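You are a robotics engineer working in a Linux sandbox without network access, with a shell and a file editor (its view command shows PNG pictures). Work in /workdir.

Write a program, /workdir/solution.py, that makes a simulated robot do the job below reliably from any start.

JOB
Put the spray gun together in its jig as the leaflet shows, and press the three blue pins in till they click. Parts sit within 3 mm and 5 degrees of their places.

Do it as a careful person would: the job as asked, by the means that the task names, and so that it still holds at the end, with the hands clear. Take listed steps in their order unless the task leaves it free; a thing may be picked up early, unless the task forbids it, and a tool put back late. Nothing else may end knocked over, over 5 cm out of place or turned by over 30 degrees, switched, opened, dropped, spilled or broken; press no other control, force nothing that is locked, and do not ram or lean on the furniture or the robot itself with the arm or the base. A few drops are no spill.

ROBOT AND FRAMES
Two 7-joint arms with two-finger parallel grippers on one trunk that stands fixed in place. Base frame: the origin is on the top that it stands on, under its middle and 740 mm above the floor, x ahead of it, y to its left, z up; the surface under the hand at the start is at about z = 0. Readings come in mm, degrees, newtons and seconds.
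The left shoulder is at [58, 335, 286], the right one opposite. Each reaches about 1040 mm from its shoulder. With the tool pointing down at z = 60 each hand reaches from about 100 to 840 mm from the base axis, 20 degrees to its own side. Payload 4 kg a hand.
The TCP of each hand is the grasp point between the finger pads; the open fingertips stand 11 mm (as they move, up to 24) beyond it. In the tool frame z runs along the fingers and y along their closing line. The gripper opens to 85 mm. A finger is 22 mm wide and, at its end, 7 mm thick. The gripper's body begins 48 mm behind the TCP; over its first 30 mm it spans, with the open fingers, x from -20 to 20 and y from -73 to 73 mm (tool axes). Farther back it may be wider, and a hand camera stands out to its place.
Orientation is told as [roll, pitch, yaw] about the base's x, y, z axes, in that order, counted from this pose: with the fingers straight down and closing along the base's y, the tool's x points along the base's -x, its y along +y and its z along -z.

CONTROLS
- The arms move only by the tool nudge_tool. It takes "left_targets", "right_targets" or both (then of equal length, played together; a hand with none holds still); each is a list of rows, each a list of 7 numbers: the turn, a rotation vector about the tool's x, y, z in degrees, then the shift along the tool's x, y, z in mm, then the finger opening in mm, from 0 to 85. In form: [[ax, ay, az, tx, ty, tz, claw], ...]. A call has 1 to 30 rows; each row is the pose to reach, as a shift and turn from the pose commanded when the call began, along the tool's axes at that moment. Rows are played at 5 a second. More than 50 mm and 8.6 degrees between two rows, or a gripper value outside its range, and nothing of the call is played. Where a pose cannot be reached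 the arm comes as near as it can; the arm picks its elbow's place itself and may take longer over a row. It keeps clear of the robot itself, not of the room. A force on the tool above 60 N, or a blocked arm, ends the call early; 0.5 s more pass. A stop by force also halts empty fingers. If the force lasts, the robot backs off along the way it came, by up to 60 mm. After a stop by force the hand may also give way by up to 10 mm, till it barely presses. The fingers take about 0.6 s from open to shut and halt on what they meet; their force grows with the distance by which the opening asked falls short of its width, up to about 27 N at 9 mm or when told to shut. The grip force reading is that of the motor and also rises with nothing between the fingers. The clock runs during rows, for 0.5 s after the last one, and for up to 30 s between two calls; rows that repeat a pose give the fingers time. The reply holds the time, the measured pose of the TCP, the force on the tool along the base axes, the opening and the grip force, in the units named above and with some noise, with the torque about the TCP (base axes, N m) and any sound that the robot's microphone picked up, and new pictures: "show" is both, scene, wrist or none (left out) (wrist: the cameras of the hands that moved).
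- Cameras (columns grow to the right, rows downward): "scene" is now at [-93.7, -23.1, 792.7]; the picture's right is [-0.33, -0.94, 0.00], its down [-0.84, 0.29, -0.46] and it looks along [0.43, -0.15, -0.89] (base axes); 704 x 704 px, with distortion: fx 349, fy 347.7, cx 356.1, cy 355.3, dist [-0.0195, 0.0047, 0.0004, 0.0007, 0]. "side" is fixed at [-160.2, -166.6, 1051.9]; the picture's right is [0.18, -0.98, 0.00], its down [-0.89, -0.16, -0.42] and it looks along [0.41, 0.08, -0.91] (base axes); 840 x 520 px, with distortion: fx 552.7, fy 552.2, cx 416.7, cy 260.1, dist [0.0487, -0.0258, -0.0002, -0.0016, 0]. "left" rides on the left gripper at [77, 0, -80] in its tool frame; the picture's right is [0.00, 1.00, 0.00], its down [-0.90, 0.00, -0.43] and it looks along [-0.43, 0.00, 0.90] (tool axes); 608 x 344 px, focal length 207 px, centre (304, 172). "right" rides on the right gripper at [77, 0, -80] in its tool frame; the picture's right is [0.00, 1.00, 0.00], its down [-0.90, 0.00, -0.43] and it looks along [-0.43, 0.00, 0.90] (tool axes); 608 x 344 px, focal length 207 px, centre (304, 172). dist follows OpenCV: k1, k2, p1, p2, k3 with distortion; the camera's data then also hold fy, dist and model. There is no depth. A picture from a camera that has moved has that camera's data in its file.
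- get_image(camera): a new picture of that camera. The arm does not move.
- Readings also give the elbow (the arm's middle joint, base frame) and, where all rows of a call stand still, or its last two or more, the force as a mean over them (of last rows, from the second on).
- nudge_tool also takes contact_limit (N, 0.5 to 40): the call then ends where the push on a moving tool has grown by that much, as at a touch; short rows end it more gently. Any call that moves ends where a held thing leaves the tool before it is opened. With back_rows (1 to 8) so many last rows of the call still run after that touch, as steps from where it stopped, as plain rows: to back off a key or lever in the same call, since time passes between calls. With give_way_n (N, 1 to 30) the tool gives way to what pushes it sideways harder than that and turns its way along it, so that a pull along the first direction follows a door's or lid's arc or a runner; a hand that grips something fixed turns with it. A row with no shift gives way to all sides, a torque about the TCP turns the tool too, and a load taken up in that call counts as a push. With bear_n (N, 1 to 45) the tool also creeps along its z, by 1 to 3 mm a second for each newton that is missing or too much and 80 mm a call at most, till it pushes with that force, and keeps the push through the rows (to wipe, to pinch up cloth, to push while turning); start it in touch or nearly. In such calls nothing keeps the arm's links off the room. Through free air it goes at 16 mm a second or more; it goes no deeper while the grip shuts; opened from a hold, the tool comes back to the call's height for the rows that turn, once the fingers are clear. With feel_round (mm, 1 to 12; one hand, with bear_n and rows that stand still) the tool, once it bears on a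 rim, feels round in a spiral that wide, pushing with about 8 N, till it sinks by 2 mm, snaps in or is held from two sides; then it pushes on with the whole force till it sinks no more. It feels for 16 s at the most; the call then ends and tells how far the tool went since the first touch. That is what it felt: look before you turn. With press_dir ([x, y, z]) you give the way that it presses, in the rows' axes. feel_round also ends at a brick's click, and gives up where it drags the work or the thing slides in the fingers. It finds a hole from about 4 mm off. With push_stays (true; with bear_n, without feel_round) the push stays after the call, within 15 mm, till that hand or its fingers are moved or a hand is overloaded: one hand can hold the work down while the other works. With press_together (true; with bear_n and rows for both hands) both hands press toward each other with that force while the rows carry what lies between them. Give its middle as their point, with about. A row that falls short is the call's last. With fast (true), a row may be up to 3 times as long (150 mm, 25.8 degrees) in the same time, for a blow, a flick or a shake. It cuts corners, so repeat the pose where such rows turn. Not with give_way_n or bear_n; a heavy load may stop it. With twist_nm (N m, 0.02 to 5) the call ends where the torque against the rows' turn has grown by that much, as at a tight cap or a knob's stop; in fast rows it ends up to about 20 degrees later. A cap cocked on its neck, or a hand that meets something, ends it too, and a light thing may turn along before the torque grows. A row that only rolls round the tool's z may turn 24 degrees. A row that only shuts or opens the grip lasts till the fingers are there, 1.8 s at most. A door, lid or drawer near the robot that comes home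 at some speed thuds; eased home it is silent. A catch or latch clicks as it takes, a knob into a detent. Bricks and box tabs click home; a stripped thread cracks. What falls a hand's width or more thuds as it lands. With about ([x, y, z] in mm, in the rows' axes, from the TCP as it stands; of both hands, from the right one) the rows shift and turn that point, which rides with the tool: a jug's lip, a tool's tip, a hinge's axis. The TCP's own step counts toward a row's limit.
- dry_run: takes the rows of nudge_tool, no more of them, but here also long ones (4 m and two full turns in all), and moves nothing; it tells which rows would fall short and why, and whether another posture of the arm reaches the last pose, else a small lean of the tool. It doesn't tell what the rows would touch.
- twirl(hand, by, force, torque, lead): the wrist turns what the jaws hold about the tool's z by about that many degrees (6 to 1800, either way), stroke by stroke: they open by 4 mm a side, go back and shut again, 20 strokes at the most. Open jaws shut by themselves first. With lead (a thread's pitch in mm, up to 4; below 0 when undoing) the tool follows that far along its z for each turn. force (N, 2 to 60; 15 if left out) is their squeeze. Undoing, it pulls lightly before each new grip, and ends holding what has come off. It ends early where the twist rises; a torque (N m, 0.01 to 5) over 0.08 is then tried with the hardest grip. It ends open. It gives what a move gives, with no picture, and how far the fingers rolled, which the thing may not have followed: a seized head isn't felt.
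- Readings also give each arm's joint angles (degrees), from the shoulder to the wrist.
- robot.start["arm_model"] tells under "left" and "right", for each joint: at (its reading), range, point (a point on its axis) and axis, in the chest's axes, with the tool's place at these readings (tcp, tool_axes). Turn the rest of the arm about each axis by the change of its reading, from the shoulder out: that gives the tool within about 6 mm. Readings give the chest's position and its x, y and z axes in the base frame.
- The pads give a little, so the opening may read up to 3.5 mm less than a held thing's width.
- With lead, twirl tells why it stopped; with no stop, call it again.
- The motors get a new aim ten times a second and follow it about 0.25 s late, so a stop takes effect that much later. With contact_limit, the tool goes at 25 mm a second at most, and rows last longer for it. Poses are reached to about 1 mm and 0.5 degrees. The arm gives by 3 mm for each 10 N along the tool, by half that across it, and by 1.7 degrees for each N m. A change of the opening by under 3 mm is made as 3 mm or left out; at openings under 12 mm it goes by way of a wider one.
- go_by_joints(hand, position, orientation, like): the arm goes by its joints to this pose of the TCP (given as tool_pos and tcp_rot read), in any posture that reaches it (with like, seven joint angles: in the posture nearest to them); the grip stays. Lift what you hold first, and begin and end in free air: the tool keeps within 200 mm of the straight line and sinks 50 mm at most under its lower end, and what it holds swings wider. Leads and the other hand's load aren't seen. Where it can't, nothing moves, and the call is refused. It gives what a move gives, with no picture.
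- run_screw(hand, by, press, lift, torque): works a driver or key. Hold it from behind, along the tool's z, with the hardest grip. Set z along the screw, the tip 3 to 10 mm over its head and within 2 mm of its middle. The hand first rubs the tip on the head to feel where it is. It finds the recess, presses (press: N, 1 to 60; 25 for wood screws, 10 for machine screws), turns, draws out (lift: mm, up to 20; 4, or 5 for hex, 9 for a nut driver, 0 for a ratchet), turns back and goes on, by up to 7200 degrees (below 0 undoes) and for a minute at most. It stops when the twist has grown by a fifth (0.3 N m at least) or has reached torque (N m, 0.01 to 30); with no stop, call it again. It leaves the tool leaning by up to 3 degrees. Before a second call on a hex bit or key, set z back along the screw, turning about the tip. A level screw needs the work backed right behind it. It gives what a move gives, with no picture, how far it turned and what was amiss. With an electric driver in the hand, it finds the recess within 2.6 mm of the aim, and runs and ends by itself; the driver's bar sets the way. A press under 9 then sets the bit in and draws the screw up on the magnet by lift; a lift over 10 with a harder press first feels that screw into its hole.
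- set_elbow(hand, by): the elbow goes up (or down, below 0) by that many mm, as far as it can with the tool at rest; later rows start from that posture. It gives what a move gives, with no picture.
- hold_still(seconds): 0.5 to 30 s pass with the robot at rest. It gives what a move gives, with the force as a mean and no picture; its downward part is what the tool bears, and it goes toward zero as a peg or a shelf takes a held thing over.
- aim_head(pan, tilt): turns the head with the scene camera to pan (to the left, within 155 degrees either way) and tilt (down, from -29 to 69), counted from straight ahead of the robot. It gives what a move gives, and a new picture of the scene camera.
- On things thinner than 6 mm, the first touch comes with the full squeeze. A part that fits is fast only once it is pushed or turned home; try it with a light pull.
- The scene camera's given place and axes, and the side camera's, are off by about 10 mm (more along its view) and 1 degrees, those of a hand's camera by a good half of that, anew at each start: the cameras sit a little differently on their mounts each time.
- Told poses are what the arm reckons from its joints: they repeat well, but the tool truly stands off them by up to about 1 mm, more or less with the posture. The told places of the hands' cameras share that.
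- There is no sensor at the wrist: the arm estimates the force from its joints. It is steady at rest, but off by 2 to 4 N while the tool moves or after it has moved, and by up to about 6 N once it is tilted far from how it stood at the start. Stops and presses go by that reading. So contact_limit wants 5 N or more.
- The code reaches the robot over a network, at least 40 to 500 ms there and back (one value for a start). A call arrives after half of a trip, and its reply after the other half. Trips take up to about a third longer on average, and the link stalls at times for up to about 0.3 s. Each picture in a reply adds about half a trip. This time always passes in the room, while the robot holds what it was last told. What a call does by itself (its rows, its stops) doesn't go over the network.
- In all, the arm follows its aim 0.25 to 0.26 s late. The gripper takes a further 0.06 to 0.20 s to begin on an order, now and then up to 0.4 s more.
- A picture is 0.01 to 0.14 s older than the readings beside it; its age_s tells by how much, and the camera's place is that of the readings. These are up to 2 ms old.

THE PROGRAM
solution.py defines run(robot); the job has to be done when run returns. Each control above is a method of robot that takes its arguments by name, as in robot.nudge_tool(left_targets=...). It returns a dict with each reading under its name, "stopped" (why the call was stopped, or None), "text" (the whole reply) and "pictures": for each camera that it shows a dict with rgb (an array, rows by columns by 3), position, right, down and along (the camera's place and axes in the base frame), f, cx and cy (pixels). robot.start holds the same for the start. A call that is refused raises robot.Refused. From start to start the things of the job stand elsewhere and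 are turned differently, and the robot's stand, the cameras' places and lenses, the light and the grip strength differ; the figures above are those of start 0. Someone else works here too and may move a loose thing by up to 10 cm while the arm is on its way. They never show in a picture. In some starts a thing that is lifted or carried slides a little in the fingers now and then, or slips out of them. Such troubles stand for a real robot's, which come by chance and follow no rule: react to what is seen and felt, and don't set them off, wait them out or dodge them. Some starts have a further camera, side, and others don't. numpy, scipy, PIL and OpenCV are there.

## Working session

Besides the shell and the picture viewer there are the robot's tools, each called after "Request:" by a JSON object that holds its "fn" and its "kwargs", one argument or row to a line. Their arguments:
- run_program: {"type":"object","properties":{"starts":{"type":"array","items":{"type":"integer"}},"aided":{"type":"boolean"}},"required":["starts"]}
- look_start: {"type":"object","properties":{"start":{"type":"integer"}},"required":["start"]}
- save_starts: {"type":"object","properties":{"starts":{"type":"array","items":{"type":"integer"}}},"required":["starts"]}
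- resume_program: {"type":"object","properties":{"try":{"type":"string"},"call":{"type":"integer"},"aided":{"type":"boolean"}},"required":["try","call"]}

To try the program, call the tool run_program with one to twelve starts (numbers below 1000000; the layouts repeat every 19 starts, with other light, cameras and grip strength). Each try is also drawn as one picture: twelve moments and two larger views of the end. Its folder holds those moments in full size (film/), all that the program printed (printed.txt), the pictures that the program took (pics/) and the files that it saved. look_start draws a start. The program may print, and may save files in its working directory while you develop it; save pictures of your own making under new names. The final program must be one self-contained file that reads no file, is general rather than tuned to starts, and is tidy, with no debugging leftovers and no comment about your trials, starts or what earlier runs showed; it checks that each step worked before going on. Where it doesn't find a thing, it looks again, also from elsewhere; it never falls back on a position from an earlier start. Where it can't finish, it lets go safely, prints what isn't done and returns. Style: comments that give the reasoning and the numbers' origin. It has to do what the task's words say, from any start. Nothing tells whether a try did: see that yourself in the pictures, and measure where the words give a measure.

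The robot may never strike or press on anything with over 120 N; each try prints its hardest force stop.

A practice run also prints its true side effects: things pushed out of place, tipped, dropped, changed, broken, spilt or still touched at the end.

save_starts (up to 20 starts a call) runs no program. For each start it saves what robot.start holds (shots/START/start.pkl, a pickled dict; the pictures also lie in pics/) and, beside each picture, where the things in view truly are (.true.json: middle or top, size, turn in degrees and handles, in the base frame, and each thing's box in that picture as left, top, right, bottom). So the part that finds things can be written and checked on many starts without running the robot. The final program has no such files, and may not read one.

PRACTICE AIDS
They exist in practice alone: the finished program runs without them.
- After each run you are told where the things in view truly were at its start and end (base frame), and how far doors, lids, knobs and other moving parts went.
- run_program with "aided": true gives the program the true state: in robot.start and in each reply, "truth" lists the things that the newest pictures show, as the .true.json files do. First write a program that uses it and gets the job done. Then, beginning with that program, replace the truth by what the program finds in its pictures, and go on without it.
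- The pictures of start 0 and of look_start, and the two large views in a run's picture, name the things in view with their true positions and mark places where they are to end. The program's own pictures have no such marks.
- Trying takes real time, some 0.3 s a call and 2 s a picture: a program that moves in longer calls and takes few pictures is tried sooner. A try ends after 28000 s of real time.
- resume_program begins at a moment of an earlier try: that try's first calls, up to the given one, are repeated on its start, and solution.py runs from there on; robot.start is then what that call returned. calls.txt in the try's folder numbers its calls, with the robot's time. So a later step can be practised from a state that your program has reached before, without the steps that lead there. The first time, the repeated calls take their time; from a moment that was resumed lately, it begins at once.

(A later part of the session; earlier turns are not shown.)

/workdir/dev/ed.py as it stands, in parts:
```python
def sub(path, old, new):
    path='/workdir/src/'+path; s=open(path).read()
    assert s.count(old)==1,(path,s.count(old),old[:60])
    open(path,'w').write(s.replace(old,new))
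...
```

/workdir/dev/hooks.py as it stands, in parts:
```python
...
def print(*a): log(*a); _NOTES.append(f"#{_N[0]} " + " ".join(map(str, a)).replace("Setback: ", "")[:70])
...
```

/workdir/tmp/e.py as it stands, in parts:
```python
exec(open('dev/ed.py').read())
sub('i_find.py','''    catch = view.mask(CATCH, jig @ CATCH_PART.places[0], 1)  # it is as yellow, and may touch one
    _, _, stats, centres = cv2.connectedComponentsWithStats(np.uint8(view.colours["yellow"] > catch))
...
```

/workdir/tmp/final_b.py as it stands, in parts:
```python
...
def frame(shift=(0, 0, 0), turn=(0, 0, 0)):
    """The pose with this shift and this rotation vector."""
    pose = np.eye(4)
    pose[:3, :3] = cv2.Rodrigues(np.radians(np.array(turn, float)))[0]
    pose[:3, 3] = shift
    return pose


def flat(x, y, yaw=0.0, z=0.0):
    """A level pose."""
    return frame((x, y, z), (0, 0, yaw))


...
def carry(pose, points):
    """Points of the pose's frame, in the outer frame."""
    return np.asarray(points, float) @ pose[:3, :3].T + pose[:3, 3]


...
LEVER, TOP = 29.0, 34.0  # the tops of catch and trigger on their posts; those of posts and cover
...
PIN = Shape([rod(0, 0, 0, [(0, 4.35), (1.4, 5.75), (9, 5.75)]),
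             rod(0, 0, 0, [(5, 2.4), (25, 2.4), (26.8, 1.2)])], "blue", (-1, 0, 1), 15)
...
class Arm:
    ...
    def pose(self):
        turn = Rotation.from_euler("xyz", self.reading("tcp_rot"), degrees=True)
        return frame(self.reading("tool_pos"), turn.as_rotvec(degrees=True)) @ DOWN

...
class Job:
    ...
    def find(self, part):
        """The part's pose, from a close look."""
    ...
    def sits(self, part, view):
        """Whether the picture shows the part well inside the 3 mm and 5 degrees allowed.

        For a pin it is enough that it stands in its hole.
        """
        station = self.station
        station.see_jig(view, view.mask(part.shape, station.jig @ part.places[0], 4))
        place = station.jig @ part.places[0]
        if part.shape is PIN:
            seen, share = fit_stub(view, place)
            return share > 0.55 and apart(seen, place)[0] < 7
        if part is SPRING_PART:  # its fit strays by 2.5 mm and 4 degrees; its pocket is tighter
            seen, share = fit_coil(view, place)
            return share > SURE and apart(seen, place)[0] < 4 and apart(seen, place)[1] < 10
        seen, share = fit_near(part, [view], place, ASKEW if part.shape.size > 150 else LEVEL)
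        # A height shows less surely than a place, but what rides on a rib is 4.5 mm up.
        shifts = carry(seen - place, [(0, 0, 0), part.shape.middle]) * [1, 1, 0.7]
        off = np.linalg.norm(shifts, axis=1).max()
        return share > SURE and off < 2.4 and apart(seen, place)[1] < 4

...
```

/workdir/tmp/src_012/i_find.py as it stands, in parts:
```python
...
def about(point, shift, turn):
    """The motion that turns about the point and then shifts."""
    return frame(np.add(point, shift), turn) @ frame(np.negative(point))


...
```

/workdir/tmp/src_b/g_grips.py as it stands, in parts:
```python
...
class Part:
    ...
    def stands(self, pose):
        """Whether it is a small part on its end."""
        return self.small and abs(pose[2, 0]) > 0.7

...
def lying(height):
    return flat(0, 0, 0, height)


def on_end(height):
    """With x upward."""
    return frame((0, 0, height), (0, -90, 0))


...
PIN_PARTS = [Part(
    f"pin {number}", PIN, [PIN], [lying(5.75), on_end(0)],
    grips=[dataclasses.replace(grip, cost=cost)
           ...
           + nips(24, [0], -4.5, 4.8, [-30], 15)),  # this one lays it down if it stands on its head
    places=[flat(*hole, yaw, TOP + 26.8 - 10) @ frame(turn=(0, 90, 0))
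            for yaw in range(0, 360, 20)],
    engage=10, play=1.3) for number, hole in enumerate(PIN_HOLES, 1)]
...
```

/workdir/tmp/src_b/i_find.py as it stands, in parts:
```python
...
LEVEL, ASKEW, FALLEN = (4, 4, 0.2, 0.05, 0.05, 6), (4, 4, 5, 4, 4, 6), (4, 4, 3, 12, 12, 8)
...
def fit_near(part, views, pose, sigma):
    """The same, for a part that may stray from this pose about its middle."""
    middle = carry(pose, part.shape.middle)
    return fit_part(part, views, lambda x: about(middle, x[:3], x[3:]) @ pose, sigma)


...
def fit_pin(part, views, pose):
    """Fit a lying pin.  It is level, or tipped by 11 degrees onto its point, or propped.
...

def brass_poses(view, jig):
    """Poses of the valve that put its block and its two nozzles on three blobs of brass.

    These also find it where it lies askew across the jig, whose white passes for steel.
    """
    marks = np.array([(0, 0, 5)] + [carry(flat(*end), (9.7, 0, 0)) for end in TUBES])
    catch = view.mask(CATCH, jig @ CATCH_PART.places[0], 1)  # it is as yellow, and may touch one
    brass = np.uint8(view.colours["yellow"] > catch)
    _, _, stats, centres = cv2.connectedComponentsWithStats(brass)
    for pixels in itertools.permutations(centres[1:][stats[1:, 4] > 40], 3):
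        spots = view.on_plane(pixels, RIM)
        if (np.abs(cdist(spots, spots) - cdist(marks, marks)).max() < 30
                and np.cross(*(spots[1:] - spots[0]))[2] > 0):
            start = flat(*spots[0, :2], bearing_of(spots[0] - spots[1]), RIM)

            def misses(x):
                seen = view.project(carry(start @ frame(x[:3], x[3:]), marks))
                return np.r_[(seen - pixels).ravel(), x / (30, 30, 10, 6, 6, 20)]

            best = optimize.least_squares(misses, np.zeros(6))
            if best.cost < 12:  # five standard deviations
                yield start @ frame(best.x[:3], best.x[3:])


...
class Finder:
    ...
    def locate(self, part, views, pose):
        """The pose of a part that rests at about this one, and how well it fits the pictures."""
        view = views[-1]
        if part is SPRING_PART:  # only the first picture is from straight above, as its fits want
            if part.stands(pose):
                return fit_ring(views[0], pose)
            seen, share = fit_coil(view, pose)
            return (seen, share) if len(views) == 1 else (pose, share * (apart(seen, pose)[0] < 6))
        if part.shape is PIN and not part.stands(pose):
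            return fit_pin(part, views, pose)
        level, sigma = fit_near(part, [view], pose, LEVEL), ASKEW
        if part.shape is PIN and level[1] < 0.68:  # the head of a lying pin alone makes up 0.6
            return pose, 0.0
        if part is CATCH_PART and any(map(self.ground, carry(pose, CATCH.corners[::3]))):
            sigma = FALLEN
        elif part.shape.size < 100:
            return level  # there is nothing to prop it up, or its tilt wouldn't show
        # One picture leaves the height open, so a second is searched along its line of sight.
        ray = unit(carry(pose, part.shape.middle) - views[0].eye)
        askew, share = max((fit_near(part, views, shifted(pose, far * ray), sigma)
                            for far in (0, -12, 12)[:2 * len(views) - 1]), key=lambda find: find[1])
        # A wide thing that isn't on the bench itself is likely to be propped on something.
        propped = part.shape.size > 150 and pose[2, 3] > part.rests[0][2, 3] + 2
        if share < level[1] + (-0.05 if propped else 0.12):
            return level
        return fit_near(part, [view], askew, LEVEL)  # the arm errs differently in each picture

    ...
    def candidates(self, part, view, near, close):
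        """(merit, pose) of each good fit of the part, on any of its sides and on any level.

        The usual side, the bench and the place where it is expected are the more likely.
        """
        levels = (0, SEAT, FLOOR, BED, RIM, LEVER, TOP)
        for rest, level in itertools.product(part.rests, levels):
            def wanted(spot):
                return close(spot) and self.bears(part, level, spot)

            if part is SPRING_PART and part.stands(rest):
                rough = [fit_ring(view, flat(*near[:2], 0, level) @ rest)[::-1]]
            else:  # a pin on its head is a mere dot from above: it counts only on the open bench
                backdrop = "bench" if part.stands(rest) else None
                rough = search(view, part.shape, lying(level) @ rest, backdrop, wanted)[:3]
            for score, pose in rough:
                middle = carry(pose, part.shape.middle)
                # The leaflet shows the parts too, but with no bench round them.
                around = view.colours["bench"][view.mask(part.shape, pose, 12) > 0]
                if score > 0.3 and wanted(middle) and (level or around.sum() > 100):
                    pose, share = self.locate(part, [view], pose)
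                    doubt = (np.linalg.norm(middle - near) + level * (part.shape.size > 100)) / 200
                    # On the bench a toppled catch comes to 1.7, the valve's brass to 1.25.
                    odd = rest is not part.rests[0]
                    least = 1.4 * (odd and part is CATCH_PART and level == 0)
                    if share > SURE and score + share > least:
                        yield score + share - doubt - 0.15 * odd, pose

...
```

```bash
cd /workdir && sed -n 276,325p src/j_job.py; cat dev/env.py; cat dev/ck.py; cat dev/hooks.py
```

```text
        arm.travel(hover(start))
        arm.nudge((shifted(start, 16 * UP), 0, 6), (shifted(start, -3 * UP), 0, 1.5),
                  contact_limit=TOUCH)
        arm.nudge((shifted(arm.aim, (end - start)[:3, 3]), 0, 2), press_dir=arm.downward,
                  bear_n=6)  # just over the noise
        arm.nudge((shifted(arm.aim, 6 * UP), 0, 2), (hover(arm.aim), 0, 12))
        self.last[part] = moved
        return True

    def lift(self, part):
        """Raise the load to its height for carrying, slowly at first."""
        arm = self.arm
        rise = CARRY - carry(arm.pose, arm.skin())[:, 2].min()
        arm.nudge((shifted(arm.aim, 6 * UP), 0, 3), (shifted(arm.aim, max(rise, 7) * UP), 0, 12))
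        self.check_hold(part)

    def holds(self):
        """A pin's shaft is 4.8 mm thick.  Just after a slip, the fingers may still be closing."""
        slipped = "left the tool" in (self.station.reply["stopped"] or "")
        return self.arm.load is not None and self.arm.gap > 2 and not slipped

    def check_hold(self, part):
        if not self.holds():
            raise Mishap(f"the {part.name} slipped out of the fingers")

    def see_load(self, part, view):
        """Measure how the part sits in the fingers.

        It can slide and turn only along the pads, and the valve can roll on its pipe.
        """
        arm = self.arm
        tool, held, pinch = arm.pose, arm.load[1], (tip_beyond(arm.gap) - 4) * UP
        sigma = (0.4, 0.1, 0.5, 2, 1.2, 0.3) if part is VALVE_PART else (1, 0.1, 0.7, 0.3, 3, 0.5)
        pose, share = fit_part(part, [view], lambda x: tool @ about(pinch, x[:3], x[3:]) @ held,
                               sigma)
        if share > SURE:
            arm.load = part.shape, inverse(tool) @ pose

    def hand_over(self, part, taker):
        """Stand the toppled trigger up: it is rolled half way, and the other hand takes it on."""
        station, giver = self.station, self.arm
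        rooms = {arm: station.room(arm, passing=True) for arm in station.arms}
        rooms[taker].balls = rooms[taker].balls[:len(KEEP_OFF)]  # the giver will be elsewhere
        # The grips have to be 65 mm apart, with the cameras outward.
        own = self.grip.pose[1, 3]
        ahead = 1 if own < -60 else -1
        grips = [grip for grip in part.ferry
                 if (grip.pose[1, 3] - own) * ahead > 65 and grip.pose[1, 0] * ahead > 0.9]
        back, held, ajar = frame(-60 * UP), giver.load[1], hand_points(30)

import os,sys,glob,json,time; sys.path.insert(0,'dev')
from vw import *
for _f in sorted(glob.glob('src/*.py')): exec(compile(open(_f).read(),_f,'exec'))
np.set_printoptions(suppress=True,linewidth=220,precision=2)
_b=load('tmp/bundle.pkl'); M0=frame(_b['mean'][:3],_b['mean'][3:])
D3='runs/003_start0/';D5='runs/005_start0/'
def draw(view,items,s=4,pad=12,g=.6,whole=False):
    pts=[view.project(carry(p,outline(view,sh,p,1.5)[0])) for sh,p in items]; A=np.vstack(pts)
    if not len(A): return np.zeros((10,10,3),np.uint8)
    lo=np.maximum(A.min(0)-pad,0).astype(int); hi=np.minimum(A.max(0)+pad,view.size).astype(int)
    if whole: lo,hi=np.array([0,0]),view.size
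    im=gam(cv2.resize(np.uint8(np.clip(view.rgb[lo[1]:hi[1],lo[0]:hi[0],::-1],0,255)),None,fx=s,fy=s,interpolation=cv2.INTER_CUBIC),g)
    for P,c in zip(pts,[(255,0,255),(0,255,255),(255,255,0),(0,255,0),(0,0,255)]*3):
        for u in (P-lo+.5)*s-.5: cv2.circle(im,(int(round(u[0])),int(round(u[1]))),1 if s>3.5 else 0,c,-1)
    return im
def true_pose(t):
    n=t['name']; c=t['centre']; P=flat(c[0],c[1],t['yaw'])
    off={'safety catch':(7.4,-12.7,0,0),'trigger':(1.2,52,0,0),'gun valve':(60.4,84.7,0,9.5),'push pin':(-13.4,0,0,6),'trigger spring':(0,0,0,25.5)}.get(n,(0,0,0,0))
    return P@flat(*off)
NAMES={'safety catch':CATCH,'trigger':TRIGGER,'gun valve':VALVE,'push pin':PIN,'gun cover':COVER,'gun shell':SHELL,'parts block':BLOCK}
def getview(run,n):
    d=load(f'{run}/v{n:03d}.pkl'); v=View(d['picture'],d['pose'],d['gains']); v.number=n; v.hidden=d['hidden']; v.d=d; return v
def rundir(k):
    k=str(k).split('_'); return sorted(glob.glob(f'runs/{int(k[0]):03d}_start'+(k[1] if len(k)>1 else '*')))[0]
import gzip,pickle,collections
def gett(run,n): return pickle.load(gzip.open(f'{run}/t{n:03d}.pkl.gz'))
def mapim(h,s=1):
    im=cv2.applyColorMap(np.uint8(np.clip(np.sqrt(np.float32(h)/300)*255,0,255)),cv2.COLORMAP_TURBO); im[h==0]=(40,40,40)
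    im=np.ascontiguousarray(im[::-1,::-1])
    for x in range(0,1000,200):
        for y in range(-800,801,200):
            r,c=cells(np.array([x,y,0.])); cv2.drawMarker(im,(int(859-c),int(659-r)),(255,255,255),cv2.MARKER_CROSS,5 if x or y else 15)
    return im[100:620]
exec(open('dev/replay.py').read())
class _Loader(pickle.Unpickler):
    def persistent_load(self, k): return PARTS[k[1]] if k[0] == 'part' else [*PARTS[k[1]].grips, *PARTS[k[1]].ferry, *PARTS[k[1]].passing][k[2]] if k[0] == 'grip' else globals()[k[1]] if k[0] == 'name' else Fake
def cks(run): return sorted(int(f.split('ck')[-1][:-7]) for f in glob.glob(run+'/ck*.pkl.gz'))
def getck(run,n): return _Loader(gzip.open(f'{run}/ck{n}.pkl.gz')).load()[0]


# ---- development hooks ----
import pickle, time as _time, gzip as _gz, os as _os, builtins as _bi, traceback as _tb
np.set_printoptions(suppress=True, linewidth=220, precision=2)
_N = [0]; _S = []; _TRUE = {}; _LOG = open('log.txt', 'w', buffering=1); _NOTES = []; _HELD = [None]
def log(*a): _bi.print(*a, file=_LOG)
def print(*a): log(*a); _NOTES.append(f"#{_N[0]} " + " ".join(map(str, a)).replace("Setback: ", "")[:70])
def P(pose): return f"({pose[0,3]:.1f},{pose[1,3]:.1f},{pose[2,3]:.1f}|{heading_and_lean(pose)[0]:.0f},{heading_and_lean(pose)[1][0]:.0f},{heading_and_lean(pose)[1][1]:.0f})"
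def PP(pose): return f"({pose[0,3]:.1f},{pose[1,3]:.1f},{pose[2,3]:.1f}|{turn_of(pose).round(1)})"
def _name(x): return next((k for k, v in globals().items() if v is x), '?')
_OURS = ('safety catch', 'trigger', 'trigger spring', 'gun valve', 'gun cover', 'gun shell', 'parts block')
def _truth(r):
    seen = {}
    for t in r.get('truth') or []:
        seen.setdefault(t['name'], []).append((*t['centre'], t['yaw'], t.get('tilt', 0)))
    for name, now in seen.items():
        old = _TRUE.setdefault(name, list(now))
        for t in now:
            if not any(np.abs(np.subtract(t, o)).max() < 1.5 for o in old):
                if name in _OURS or name == 'push pin' or any(np.abs(np.subtract(t, o))[:3].max() < 60 for o in old) and name == 'leaflet':
                    log('      TRUTH', name, [int(a) for a in t])
                if name in _OURS: old[:] = [t]
                else: old.append(t)
_call = Station.call
def _logged(self, control, **a):
    if not _S: _S.append(self); _truth(self.reply)
    try: r = _call(self, control, **a)
    except Mishap as e: log('   REFUSED', control, np.round(a.get('position', 0)), np.round(a.get('like', 0)), str(e)[:150]); raise
    _N[0] += 1
    side = a.get('hand') or next((k[:-8] for k in a if k.endswith('_targets')), None)
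    if side:
        arm = next(x for x in self.arms if x.side == side)
        extra = f" q{arm.joints.round().astype(int).tolist()}".replace(', ', ',') if 'like' in a else f" gap {arm.gap:.1f} F{arm.reading('force').round(0).astype(int).tolist()}"
        if 'like' in a and np.abs(arm.joints - a['like']).max() > 25: extra += f" UNLIKE{np.round(a['like']).astype(int).tolist()}".replace(', ', ',')
        if 'feel_round' in a: extra += ' FEEL'
        stop = (r['stopped'] or ''); stop = 'TOUCH' if 'as much as was asked' in stop else stop[:90]
        if arm.load and r.get('truth'):
            mid = carry(arm.pose @ arm.load[1], arm.load[0].middle)
            t = min(r['truth'], key=lambda t: np.linalg.norm(t['centre'] - mid)); d = (t['centre'] - mid) @ arm.pose[:3, :3]
            if np.linalg.norm(d) < 30: extra += f" off{d.round(1)}"
        log(f"  #{_N[0]} {r['time_s']:.0f}s {side[0]} {control[:2]} {P(arm.pose)}{extra}", stop, r['heard'] or '')
    _truth(r)
    return r
Station.call = _logged
_view = Station.view
def _viewed(self, arm=None):
    v = _view(self, arm); v.number = _N[0]
    name = arm.side if arm else 'scene'
    pickle.dump(dict(picture=self.reply['pictures'][name], pose=v.pose, gains=self.gains[name], hidden=v.hidden, tool=arm.pose if arm else None, gap=arm.gap if arm else None, load=arm.load[1] if arm and arm.load else None, jig=self.jig, plate=self.plate, mount=arm.mount if arm else None, truth=self.reply.get('truth'), fitted=[PARTS.index(p) for p in self.fitted]), open(f'v{_N[0]:03d}.pkl', 'wb'))
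    return v
Station.view = _viewed
_fit = fit; _K = [0]; _F = []
def fit(targets, sigma, *a, **k):
    x, n, s = _fit(targets, sigma, *a, **k)
    names = [_name(t[1]) for t in targets]
    log(f"    fit v{getattr(targets[0][0], 'number', 0)}", '+'.join(names[:2]), x[:12].round(1), *[f'{b:.2f}/{a}' for a, b in zip(n, s)])
    _F.append([(getattr(t[0], 'number', 0), nm, t[2](x)) for t, nm in zip(targets, names)]); pickle.dump(_F, open('fits.pkl', 'wb'))
    return x, n, s
_options = Job.options
def _opts(self, part, pose, above=0):
    r = _options(self, part, pose, above)
    log('    options', PP(pose), above, *[f"{w.arm.side[0]}{'F' if w.place is None else 'D'}{[*part.grips, *part.ferry, *part.passing].index(w.grip)}:{w.cost:.1f}" for w in r[:4]], f"rub {self.station.room(r[0].arm).rub(carry(r[0].grip.tool(r[0].pose), r[0].grip.points)):.1f}")
    return r
Job.options = _opts
_blob = fit_stub
def fit_stub(view, pose):
    p, s = _blob(view, pose); log(f"    blob v{view.number}", PP(p), 'moved', (p - pose)[:2, 3].round(1), round(float(s), 2))
    _F.append([(view.number, 'STUB', p)]); pickle.dump(_F, open('fits.pkl', 'wb'))
    return p, s
_ring = fit_ring
def fit_ring(view, pose):
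    p, s = _ring(view, pose); s > 0.3 and log(f"    blob v{view.number} ring", PP(p), 'moved', (p - pose)[:2, 3].round(1), round(float(s), 2))
    return p, s
_coil = fit_coil
def fit_coil(view, pose):
    p, s = _coil(view, pose); log(f"    blob v{view.number} coil", PP(p), 'moved', (p - pose)[:2, 3].round(1), round(float(s), 2))
    _F.append([(view.number, 'SPRING', p)]); pickle.dump(_F, open('fits.pkl', 'wb'))
    return p, s
_drag = Job.drag
def _dragged(self, part, pose):
    r = _drag(self, part, pose); print('DRAG' if r else 'NODRAG', part.name); log('    dragged from', PP(pose), 'to', PP(self.last[part])); return r
Job.drag = _dragged
_sits = Job.sits
def _sat(self, part, view):
    r = _sits(self, part, view); log('    sits', part.name, r); return r
Job.sits = _sat
_travel = Arm.travel
def _trav(self, goal):
    st = self.station
    def dump(name): pickle.dump(d, _gz.open(name, 'wb', 1))
    d = dict(side=self.side, goal=goal, jig=st.jig, reply={k: v for k, v in st.reply.items() if k not in ('pictures', 'text', 'truth')}, heights=np.float16(st.room(self) and st.heights), load=self.load and self.load[1], shape=self.load and _name(self.load[0])); n = _N[0]
    try: _travel(self, goal)
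    except Mishap as e: log('   TRAVEL FAILED', n, P(goal), e); dump(f'x{n:03d}.pkl.gz'); raise
    dump(f't{n:03d}.pkl.gz')
Arm.travel = _trav

class _Saver(pickle.Pickler):
    def persistent_id(self, x):
        if isinstance(x, Part): return ('part', PARTS.index(x))
        if isinstance(x, Grip): return next(('grip', i, [*p.grips, *p.ferry, *p.passing].index(x)) for i, p in enumerate(PARTS) if x in [*p.grips, *p.ferry, *p.passing])
        if isinstance(x, Shape) or (isinstance(x, type) and globals().get(x.__name__) is x):
            if _name(x) != '?': return ('name', _name(x))
        if _S and x is _S[0].robot: return ('robot', 0)
class _Loader(pickle.Unpickler):
    def persistent_load(self, k): return PARTS[k[1]] if k[0] == 'part' else [*PARTS[k[1]].grips, *PARTS[k[1]].ferry, *PARTS[k[1]].passing][k[2]] if k[0] == 'grip' else globals()[k[1]] if k[0] == 'name' else self.robot
def checkpoint(job, part):
    for v in job.station.overviews: v.__dict__.pop('colours', None)
    if _S:
        with _gz.open(f'ck{_N[0]}.pkl.gz', 'wb', 1) as f: _Saver(f).dump((job, _N[0]))
    log(f'===== {part.name} at call {_N[0]}')
def restore(robot, path):
    L = _Loader(_gz.open(path)); L.robot = robot; job, _N[0] = L.load(); _S.append(job.station)
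    return job
_step = Job.step
def _stepped(self, part):
    checkpoint(self, part)
    try: return _step(self, part)
    except Mishap: raise
    except Exception: log(_tb.format_exc()); raise
Job.step = _stepped
_run = run
def run(robot):
    try: _run(robot)
    finally:
        _bi.print(' | '.join(_NOTES)[-1200:], f"[{_S[0].reply['time_s']:.0f}s {__import__('resource').getrusage(0).ru_maxrss // 1024}MB]")
_lower = Job.lower
def _lowered(self, part, pose, *a, **k):
    _lower(self, part, pose, *a, **k); r = (self.arm.pose @ self.arm.load[1] - pose)[2, 3]; log(f'    lower {part.name} short {r:.1f}'); return r
Job.lower = _lowered
```

```bash
cd /workdir && awk '/===== valve at call 74/,/===== cover/' runs/044_start132/log.txt | cut -c1-170 | tail -62; echo ------; awk '/===== valve/,/===== cover/' runs/044_start138/log.txt | cut -c1-170 | tail -26
```

```text
  #85 264s l nu (286.5,-292.2,41.7|189,0,-0) gap 11.5 F[2, 0, -1] off[-0.4 -0.4 -0.4]  
      TRUTH trigger [253, -247, 20, -91, 0]
      TRUTH gun valve [248, -226, 21, -91, 1]
    lower valve short 0.1
  #86 265s l nu (286.4,-292.6,44.2|189,0,-1) gap 17.9 F[1, 0, 2] off[-0.5  0.2  3. ]  
  #87 268s l nu (287.0,-292.0,86.1|189,-0,-0) gap 84.8 F[0, 0, 0]  
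    fit v88 PLATE [ 0.   0.5  0.1 -0.2] 0.99/297
    fit v88 PLATE+SHELL [-0.  -0.  -0.  -0.  -0.7 -0.9 -0.   0.3] 0.99/297 0.62/335
    fit v88 BRASS [ 0.3 -1.2  4.1 -1.1  1.2  0.2] 0.85/113
    sits valve False
Setback: the valve doesn't seem to sit right.
===== valve at call 88
  #89 272s l go (219.4,-208.7,166.0|150,0,25) q[86,33,2,96,30,41,-76]  
    fit v90 PLATE [0.2 0.  0.  0.1] 1.00/237
    fit v90 PLATE+SHELL [-0.  -0.  -0.  -0.  -0.6 -0.5 -0.1 -0.3] 1.00/237 0.92/250
    fit v90 BRASS [-0.4  1.  -2.3 -2.5 -2.5 -0.8] 0.84/63
    sits valve False
    options (331.4,-287.1,20.2|[ -0.   -0.  -90.1]) 120 lD0:21.7 lF6:28.7 lF7:31.1 lF8:31.5 rub 8.2
  #91 273s l go (218.7,-209.7,165.8|150,0,25) q[86,33,2,95,30,41,-76]  
    fit v92 BRASS [0. 0. 0. 0. 0. 0.] 0.00/63
    fit v92 BRASS [0. 0. 0. 0. 0. 0.] 0.00/63
    fit v92 BRASS [0. 0. 0. 0. 0. 0.] 0.00/68
    fit v92 BRASS [0. 0. 0. 0. 0. 0.] 0.00/68
    fit v92 BRASS [0. 0. 0. 0. 0. 0.] 0.00/68
    fit v92 BRASS [0. 0. 0. 0. 0. 0.] 0.00/68
    fit v92 BRASS [0. 0. 0. 0. 0. 0.] 0.00/68
    fit v92 BRASS [0. 0. 0. 0. 0. 0.] 0.00/68
    fit v92 BRASS [0. 0. 0. 0. 0. 0.] 0.00/68
    fit v92 BRASS [0. 0. 0. 0. 0. 0.] 0.00/68
    fit v92 BRASS [0. 0. 0. 0. 0. 0.] 0.00/71
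    fit v92 BRASS [0. 0. 0. 0. 0. 0.] 0.00/71
    fit v92 BRASS [0. 0. 0. 0. 0. 0.] 0.00/71
    fit v92 BRASS [0. 0. 0. 0. 0. 0.] 0.00/71
    fit v92 BRASS [0. 0. 0. 0. 0. 0.] 0.00/71
    fit v92 BRASS [0. 0. 0. 0. 0. 0.] 0.00/71
    fit v92 BRASS [0. 0. 0. 0. 0. 0.] 0.00/79
    fit v92 BRASS [0. 0. 0. 0. 0. 0.] 0.00/79
    fit v92 BRASS [0. 0. 0. 0. 0. 0.] 0.00/79
    fit v92 BRASS [-5.1  3.6  0.   0.  -0.  -1.3] 0.09/81
    fit v92 BRASS [-0.8 -0.5  0.2  0.2 -0.3  1.3] 0.09/80
    fit v92 BRASS [-5.3 11.8  0.   0.  -0.  -2.2] 0.19/84
    fit v92 BRASS [-1.6 -0.1 -5.8 -2.8 -2.3  0.7] 0.83/65
    fit v92 BRASS [ 2.3  0.5  2.   4.1  3.  -0.7] 0.83/66
    options (332.2,-287.3,21.1|[  0.2  -1.5 -90.3]) 0 lD0:37.7 rF9:48.2 rF15:50.8 rF19:51.1 rub 8.0
  #93 278s l go (286.6,-292.7,86.2|190,-0,1) q[70,60,-1,48,2,72,-80]  
    fit v94 BRASS [-0.4 -0.4  0.1  0.  -0.   0.6] 0.70/110
    fit v92 BRASS+BRASS [-0.5 -0.1  0.3  0.3 -0.4  0.3] 0.77/69 0.85/111
    fit v92 BRASS+BRASS [ -0.4  -0.3 -11.4   0.4  -0.1   0.4] 0.77/65 0.91/101
    fit v92 BRASS+BRASS [-0.5  0.  12.2  0.3 -0.5  0.3] 0.76/79 0.76/123
    fit v94 BRASS [ 0.1 -0.1 -0.  -0.   0.   0.1] 0.83/110
  #95 283s l nu (287.9,-293.1,44.2|190,-0,1) gap 20.5 F[0, -1, 1] TOUCH 
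  #96 284s l nu (288.0,-292.8,44.3|190,-0,1) gap 20.5 F[0, -1, 0]  
  #97 286s l nu (287.6,-292.6,44.4|190,0,1) gap 20.5 F[0, -1, 1] TOUCH 
Setback: the fingers don't get down to the valve.
  #98 289s l nu (287.4,-292.7,89.5|190,1,2) gap 84.8 F[1, 0, -1]  
===== valve at call 98
  #99 292s l go (218.9,-209.3,166.9|150,0,25) q[85,33,1,95,30,41,-76]  
    fit v100 PLATE [0.5 0.3 0.  0.8] 1.00/237
    fit v100 PLATE+SHELL [-0.  -0.  -0.   0.  -0.7 -0.6 -0.1 -0.3] 1.00/237 0.93/245
    fit v100 BRASS [ 0.  -0.6 -1.3 -0.9 -1.1  0. ] 0.79/66
    sits valve True
===== cover at call 100
------
  #130 410s r nu (365.4,29.6,30.3|190,-0,-0) gap 19.5 F[-1, 2, 1]  
  #131 412s r nu (365.3,29.7,30.6|190,-0,-0) gap 11.6 F[-1, 2, 1]  
  #132 414s r nu (365.4,29.7,78.4|190,0,-0) gap 11.6 F[-1, 3, -3] off[ 0.1  0.3 -0.6]  
      TRUTH gun valve [327, 95, 58, -90, 0]
  #133 417s r go (336.8,-192.3,78.6|190,-0,-1) q[44,25,24,130,-21,29,6] off[ 0.1  0.2 -0.1]  
      TRUTH gun valve [298, -127, 58, -90, 0]
    fit v134 BRASS [ 0.4  0.1 -0.6 -0.4  0.8 -0.2] 0.70/112
    fit v134 PLATE [-0.6  0.9  0.2  0.3] 0.98/295
    fit v134 PLATE+SHELL [-0.  -0.   0.   0.  -0.2 -1.   0.5  0.1] 0.98/295 0.56/304
  #135 421s r nu (337.1,-192.2,41.3|190,-0,-1) gap 11.6 F[0, 1, -2] off[-0.4  0.2 -0.1]  
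      TRUTH gun valve [298, -127, 21, -90, 1]
    lower valve short 0.2
  #136 423s r nu (337.1,-192.1,40.9|190,-0,-1) gap 18.2 F[-2, -1, -1] off[-0.3  0.2  0.4]  
  #137 426s r nu (337.4,-191.9,85.9|190,-0,-1) gap 85.1 F[0, 2, 0]  
    fit v138 PLATE [-0.7  0.8  0.1 -0.1] 0.99/299
    fit v138 PLATE+SHELL [-0.  -0.   0.  -0.  -0.4 -0.9  0.4  0.2] 0.99/299 0.60/342
    fit v138 BRASS [ 0.6 -1.1  0.8 -1.  -0.8  0.3] 0.83/126
    sits valve False
Setback: the valve doesn't seem to sit right.
===== valve at call 138
  #139 433s r go (268.9,-109.2,166.2|150,0,25) q[124,26,71,128,0,40,-86]  
    fit v140 PLATE [-0.5  0.2  0.1  0.2] 1.00/237
    fit v140 PLATE+SHELL [ 0.  -0.   0.  -0.1 -0.3 -0.6  0.2 -0.7] 1.00/237 0.85/240
    fit v140 BRASS [ 0.2 -0.4 -0.9 -0.3 -0.5  0. ] 0.75/67
    sits valve True
===== cover at call 140
```

```bash
cd /workdir && python3 dev/show.py 44_140 220 245 && cp tmp/a.png tmp/b.png; sed -n 100,135p src/c_parts.py; grep -n "def search" -A62 src/b_vision.py
```

```text
# The origin of a lever is under its bore, the valve's in the middle of its brass block, and a
# pin's on the top of its head.  A tube is given by its outer end and its heading.
TUBES = [(-137.9, 8.5, 180.0), (25.8, -164.35, -80.2)]
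NOZZLES = [rod(*end, profile) for end in TUBES for profile in
           ([(0, 8.4), (1, 9.35), (7.4, 9.35), (8.4, 8.4)], [(8.4, 7.1), (18.4, 7.1), (19.4, 6.1)])]
PIPES = Shape([rod(*end, [(-length, 6), (0, 6)]) for end, length in zip(TUBES, (125, 152))])
VALVE = Shape([box((-13.5, 13.5), (-14.7, 14.7), (-9.4, 9.4))] + NOZZLES + PIPES.pieces, "metal")
# Steel and the sides of the block mirror what is round them; these edges are the clean ones.
BRASS = Shape([box((-13.5, 13.5), (-14.7, 14.7), (9.4,))] + NOZZLES, "yellow", (1, 0, -1), 20)
PIN = Shape([rod(0, 0, 0, [(0, 4.35), (1.4, 5.75), (9, 5.75)]),
             rod(0, 0, 0, [(5, 2.4), (25, 2.4), (26.8, 1.2)])], "blue", (-1, 0, 1), 15)
STUB = Shape([PIN.pieces[0], rod(0, 0, 0, [(5, 2.4), (18, 2.4)])], "blue")  # what shows over a hole
BLOCK = Shape([box((-54.75, 54.75), (-37.75, 37.75), (0, 20))], "wood", (1, -0.75, 0), 12)
SPRING = Shape([rod(0, 0, 0, [(-11.5, 4.8), (11.5, 4.8)])], "coil")  # as it shows; it is 25 x 11
221:def search(view, shape, rest, backdrop="bench", wanted=lambda spot: True):
222-    """Where the shape may lie as in the pose rest, by its colour: (score, pose), best first.
223-
224-    Round each blob of the colour, the picture is redrawn as if the camera looked straight
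225-    down, so that the shape's image only shifts as it moves, and matched in every heading.
226-    The score is the share of the image that has the colour, times the share of a narrow
227-    ring round it that is backdrop (None: any other colour).  What is out of sight counts
228-    as 0.35.
229-    """
230-    corners = carry(rest, shape.corners)
231-    middle = midway(corners)
232-    extent = np.linalg.norm((corners - middle)[:, :2], axis=1).max()
233-    colour = view.colours[shape.colour] * (1 - view.hidden)
234-    backdrop = view.colours[backdrop] if backdrop else 1 - view.colours[shape.colour]
235-    _, _, stats, centres = cv2.connectedComponentsWithStats(np.uint8(colour))
236-    finds = []
237-    for area, spot in zip(stats[1:, 4], view.on_plane(centres[1:], middle[2])):
238-        height, far = view.eye[2] - spot[2], np.linalg.norm(spot - view.eye)
239-        area *= (view.depth(spot) / view.f[0]) ** 2 * view.depth(spot) / height
240-        # A blob may be a small piece of the thing, or the thing run together with others.
241-        if not 0.07 < area / shape.area < 6 or far > min(3 * height, 1400) or not wanted(spot):
242-            continue
243-        cell = (extent + 10 * far / height) / 30  # mm a pixel: the shape spans 60 of the 131
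244-        plan = Camera(frame(view.eye, (180, 0, 0)), height / cell,
245-                      65 - (spot - view.eye)[:2] * [1, -1] / cell, np.array([131, 131]))
246-        pixels, seen = view.seen(plan.on_plane(np.dstack(np.mgrid[:131, :131][::-1]), spot[2]))
247-        own, behind = (np.float32(np.where(seen, sample(image, pixels), 0.35))
248-                       for image in (colour, backdrop))
249-        if (behind[35:96, 35:96] > 0.5).mean() < 0.08:  # too little backdrop to be worth a match
250-            continue
251-
252-        def match(yaw):
253-            pose = flat(*spot[:2], yaw) @ frame(-middle * [1, 1, 0]) @ rest
254-            image = np.float32(plan.mask(shape, pose)[30:101, 30:101])
255-            inner, outer = (cv2.dilate(image, np.ones((k, k))) for k in (3, 7))
256-            ring = outer - inner
257-            score = (cv2.matchTemplate(own, image / image.sum(), cv2.TM_CCORR)
258-                     * cv2.matchTemplate(behind, ring / ring.sum(), cv2.TM_CCORR))
259-            _, top, _, (column, row) = cv2.minMaxLoc(score)
260-            return top, yaw, shifted(pose, ((column - 30) * cell, (30 - row) * cell, 0))
261-
262-        rough = max(map(match, range(0, 360, 9)))[1]
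263-        finds.append(max(map(match, rough + np.arange(-4.5, 5, 1.5)))[::2])
264-    return sorted(finds, key=lambda find: -find[0])
```

View /workdir/tmp/b.png

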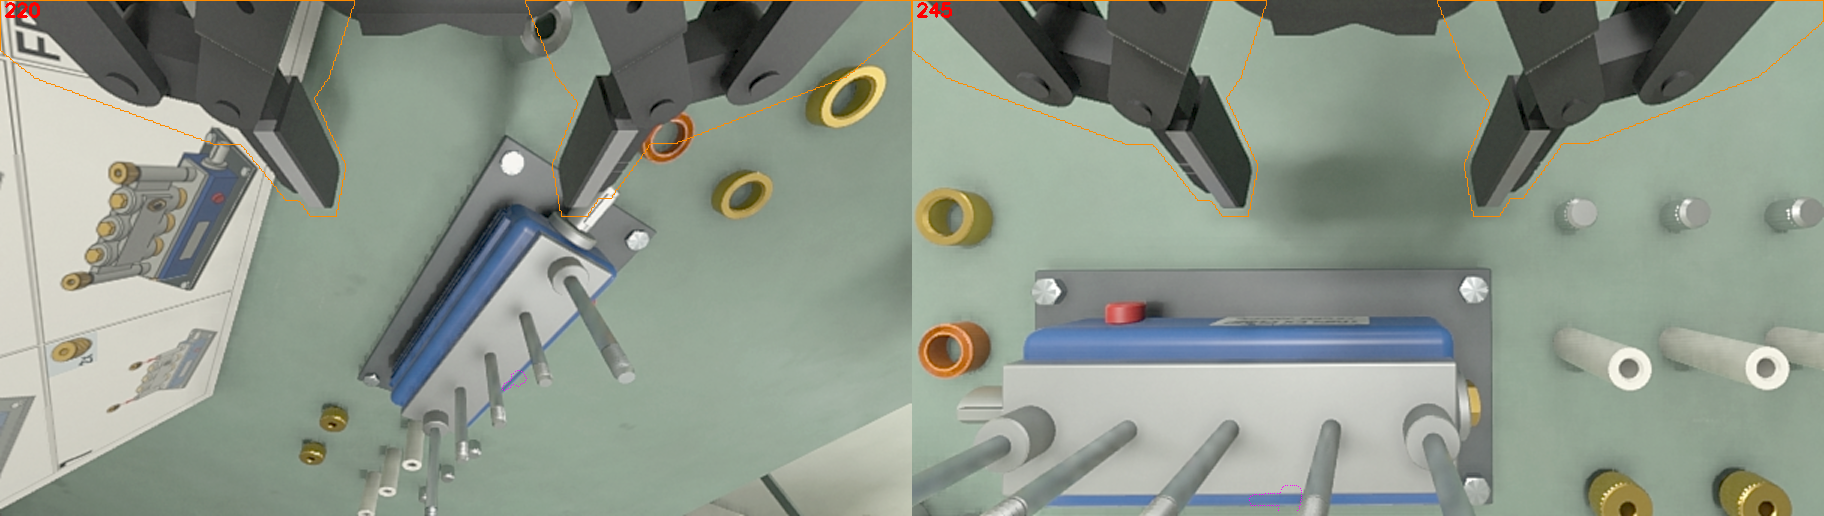

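```bash
cd /workdir && cat dev/drops.py; grep -n "^TOP\|^RIM\|TOP =\|SEAT\b.*=" src/*.py | head; python3 - <<'E'
import glob,re,collections
C=collections.Counter()
for f in sorted(glob.glob('runs/0*/log.txt')):
    L=open(f).read().split('\n'); part=None; 
    for i,l in enumerate(L):
        if l.startswith('====='): part=l.split()[1]
        if part=='pin' and l.startswith('Setback') and ('left the tool' in l or 'slipped' in l):
            # last truth lines round the slip
            T=[re.findall(r'-?\d+',x) for x in L[max(0,i-8):i+6] if 'TRUTH push pin' in x]
            if T: 
                t=list(map(int,T[-1])); k='point' if t[4]<15 else 'head' if t[4]>165 else 'lying' if 70<t[4]<110 else 'other'
                C[k]+=1
                if k!='lying': print(f,k,T[-3:])
print(C)
E
```

```text
# ---- stress test: every part is dropped once on its way ----
_bring = Job.bring; _DROPPED = set(); _RNG = []
def _brought(self, pose, rise):
    arm, st = self.arm, self.station
    part = next(p for p in PARTS if p not in st.fitted)
    if part in _DROPPED: return _bring(self, pose, rise)
    if not _RNG: _RNG.append(np.random.default_rng(int(abs(st.jig[0, 3] * 1000 + arm.pose[1, 3] * 77777))))
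    rng = _RNG[0]; _DROPPED.add(part)
    tool = pose @ inverse(arm.load[1]); goal = shifted(tool, max(CARRY - carry(tool, arm.skin())[:, 2].min(), rise) * UP)
    room = st.room(arm, passing=True)
    poses, postures, rubs = arm.route(goal, room)
    k = int(rng.integers(1, len(poses)))
    if k > 1: arm.follow(room, poses[:k], postures[:k], rubs[:k])
    tilt = {CATCH_PART: 22, TRIGGER_PART: 22, SPRING_PART: 15}.get(part, 3)
    end = shifted(poses[k], (8 if tilt > 5 else 0) * UP) @ frame(turn=(rng.uniform(-tilt, tilt), rng.uniform(-8, 8) * (tilt > 5), 0))
    step = inverse(arm.aim) @ end; mid = arm.aim @ frame(0.6 * step[:3, 3], 0.6 * turn_of(step))
    arm.nudge((mid, 0, 25), (end, arm.gap + 14, 25)); arm.glide(shifted(poses[k], 8 * UP), 0); arm.set_fingers(0)
    raise Mishap(f'DROP {part.name[:4]}')
Job.bring = _brought
src/c_parts.py:79:SEAT, FLOOR, BED, RIM = 6.0, 10.0, 14.5, 20.0  # the shell's underside, floor, pocket and rim
src/c_parts.py:80:LEVER, TOP = 29.0, 34.0  # the tops of catch and trigger on their posts; those of posts and cover
runs/044_start140/log.txt point [['494', '150', '48', '83', '17'], ['471', '-27', '12', '97', '0'], ['471', '-27', '14', '97', '0']]
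Counter({'lying': 23, 'point': 1})
```

```bash
cd /workdir && python3 - <<'E'
import glob,re,collections
C=collections.Counter()
for f in sorted(glob.glob('runs/0*/log.txt')):
    L=open(f).read().split('\n'); part=None; 
    for i,l in enumerate(L):
        if l.startswith('====='): part=l.split()[1]
        if part=='pin' and l.startswith('Setback') and ('DROP' in l):
            T=[re.findall(r'-?\d+',x) for x in L[max(0,i-8):i+6] if 'TRUTH push pin' in x]
            if T: 
                t=list(map(int,T[-1])); k='point' if t[4]<15 else 'head' if t[4]>165 else 'lying' if 70<t[4]<110 else 'other'
                C[k]+=1
                if k!='lying': print(f,k,T[-2:])
print(C)
# all pictures that show an upright pin at rest
for f in sorted(glob.glob('runs/0*/log.txt')):
    for l in open(f):
        if 'TRUTH push pin' in l:
            t=list(map(int,re.findall(r'-?\d+',l)))
            if t[4]>=176 and t[2] in (13,14,19,20,47,48): print(f,t)
E
ls runs | tail -60 | tr '\n' ' '
```

```text
runs/019_start2/log.txt head [['208', '-127', '55', '-96', '88'], ['242', '-92', '14', '7', '179']]
Counter({'lying': 14, 'head': 1})
runs/019_start2/log.txt [242, -92, 14, 7, 179]
runs/028_start50/log.txt [629, -72, 14, 22, 180]
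runs/030_start68/log.txt [368, 23, 14, -46, 180]
runs/031_start69/log.txt [630, -71, 14, 19, 180]
runs/036_start183/log.txt [624, -78, 14, 10, 180]
runs/044_start140/log.txt [240, 1, 14, 53, 180]
036_start90 037_start100 037_start91 037_start92 037_start93 037_start94 037_start95 037_start96 037_start97 037_start98 037_start99 038_start97 039_start101 039_start102 039_start103 039_start104 039_start105 039_start106 039_start108 039_start109 039_start110 039_start111 039_start112 039_start97 040_start102 040_start104 040_start109 041_start109 041_start113 041_start114 041_start115 041_start116 042_start113 042_start117 042_start118 042_start119 042_start120 042_start121 042_start122 042_start123 042_start124 042_start125 043_start127 043_start128 043_start129 043_start130 043_start131 043_start132 043_start133 043_start134 043_start135 043_start136 044_start128 044_start130 044_start132 044_start136 044_start137 044_start138 044_start139 044_start140 
```

```bash
cd /workdir && cat dev/ed.py dev/replay.py; python3 - <<'E'
exec(open('dev/ed.py').read())
sub('g_grips.py','''def on_end(height):
    """With x upward."""
    return frame((0, 0, height), (0, -90, 0))
''','''def on_end(height, way=1):
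    """With x upward, or the other way."""
    return frame((0, 0, height), (0, -90 * way, 0))
''')
sub('g_grips.py','''[lying(5.75), on_end(0)],''','''[lying(5.75), on_end(0), on_end(26.8, -1)],''')
sub('g_grips.py','''    places=[flat(*hole, yaw, TOP + 26.8 - 10) @ frame(turn=(0, 90, 0))
            for yaw in range(0, 360, 20)],''','''    places=[flat(*hole, yaw, TOP - 10) @ on_end(26.8, -1) for yaw in range(0, 360, 20)],''')
sub('i_find.py','''def brass_poses(view, jig):''','''def fit_upright(part, view, pose):
    """Fit a pin on its head or on its point, whichever does better: from above they look alike."""
    flipped = about(carry(pose, PIN.middle), 0, 180 * pose[:3, 1]) @ pose
    seen, share = max((fit_near(part, [view], way, LEVEL) for way in (pose, flipped)),
                      key=lambda find: find[1])
    return seen, share * (share > 0.68)  # the head of a lying pin alone makes up 0.6


def brass_poses(view, jig):''')
sub('i_find.py','''        if part.shape is PIN and not part.stands(pose):
            return fit_pin(part, views, pose)
        level, sigma = fit_near(part, [view], pose, LEVEL), ASKEW
        if part.shape is PIN and level[1] < 0.68:  # the head of a lying pin alone makes up 0.6
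            return pose, 0.0
''','''        if part.shape is PIN:
            return fit_upright(part, view, pose) if part.stands(pose) else fit_pin(part, views, pose)
        level, sigma = fit_near(part, [view], pose, LEVEL), ASKEW
''')
sub('i_find.py','''            else:  # a pin on its head is a mere dot from above: it counts only on the open bench
                backdrop = "bench" if part.stands(rest) else None
''','''            else:  # a pin on end is a mere dot from above: off the jig, it needs bench round it
                backdrop = "bench" if part.stands(rest) and level == 0 else None
''')
E
awk 'length>100{print FILENAME": "FNR}' src/*.py
```

```text
def sub(path, old, new):
    path='/workdir/src/'+path; s=open(path).read()
    assert s.count(old)==1,(path,s.count(old),old[:60])
    open(path,'w').write(s.replace(old,new))
def between(path, a, b, new):
    """replace from the start of a up to (not including) b"""
    path='/workdir/src/'+path; s=open(path).read()
    assert s.count(a)==1,(path,s.count(a),a); i=s.index(a); j=len(s) if b is None else s.index(b,i+1)
    open(path,'w').write(s[:i]+new+s[j:])
exec(open('dev/env.py').read())
class Fake:
    class Refused(Exception): pass
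def station_at(run,n):
    d=gett(run,n); st=Station.__new__(Station); st.reply=d['reply']; st.robot=Fake; st.jig=d['jig']; st.heights=np.float32(d['heights'])
    st.arms=[Arm(st,'right'),Arm(st,'left')]; st.parked=set()
    arm=next(a for a in st.arms if a.side==d['side'])
    if d['load'] is not None: arm.load=(globals()[d['shape']],d['load'])
    return st,arm,d['goal']
def P(pose): return f"({pose[0,3]:.1f},{pose[1,3]:.1f},{pose[2,3]:.1f}|{heading_and_lean(pose)[0]:.0f},{heading_and_lean(pose)[1][0]:.0f},{heading_and_lean(pose)[1][1]:.0f})"
src/i_find.py: 188
```

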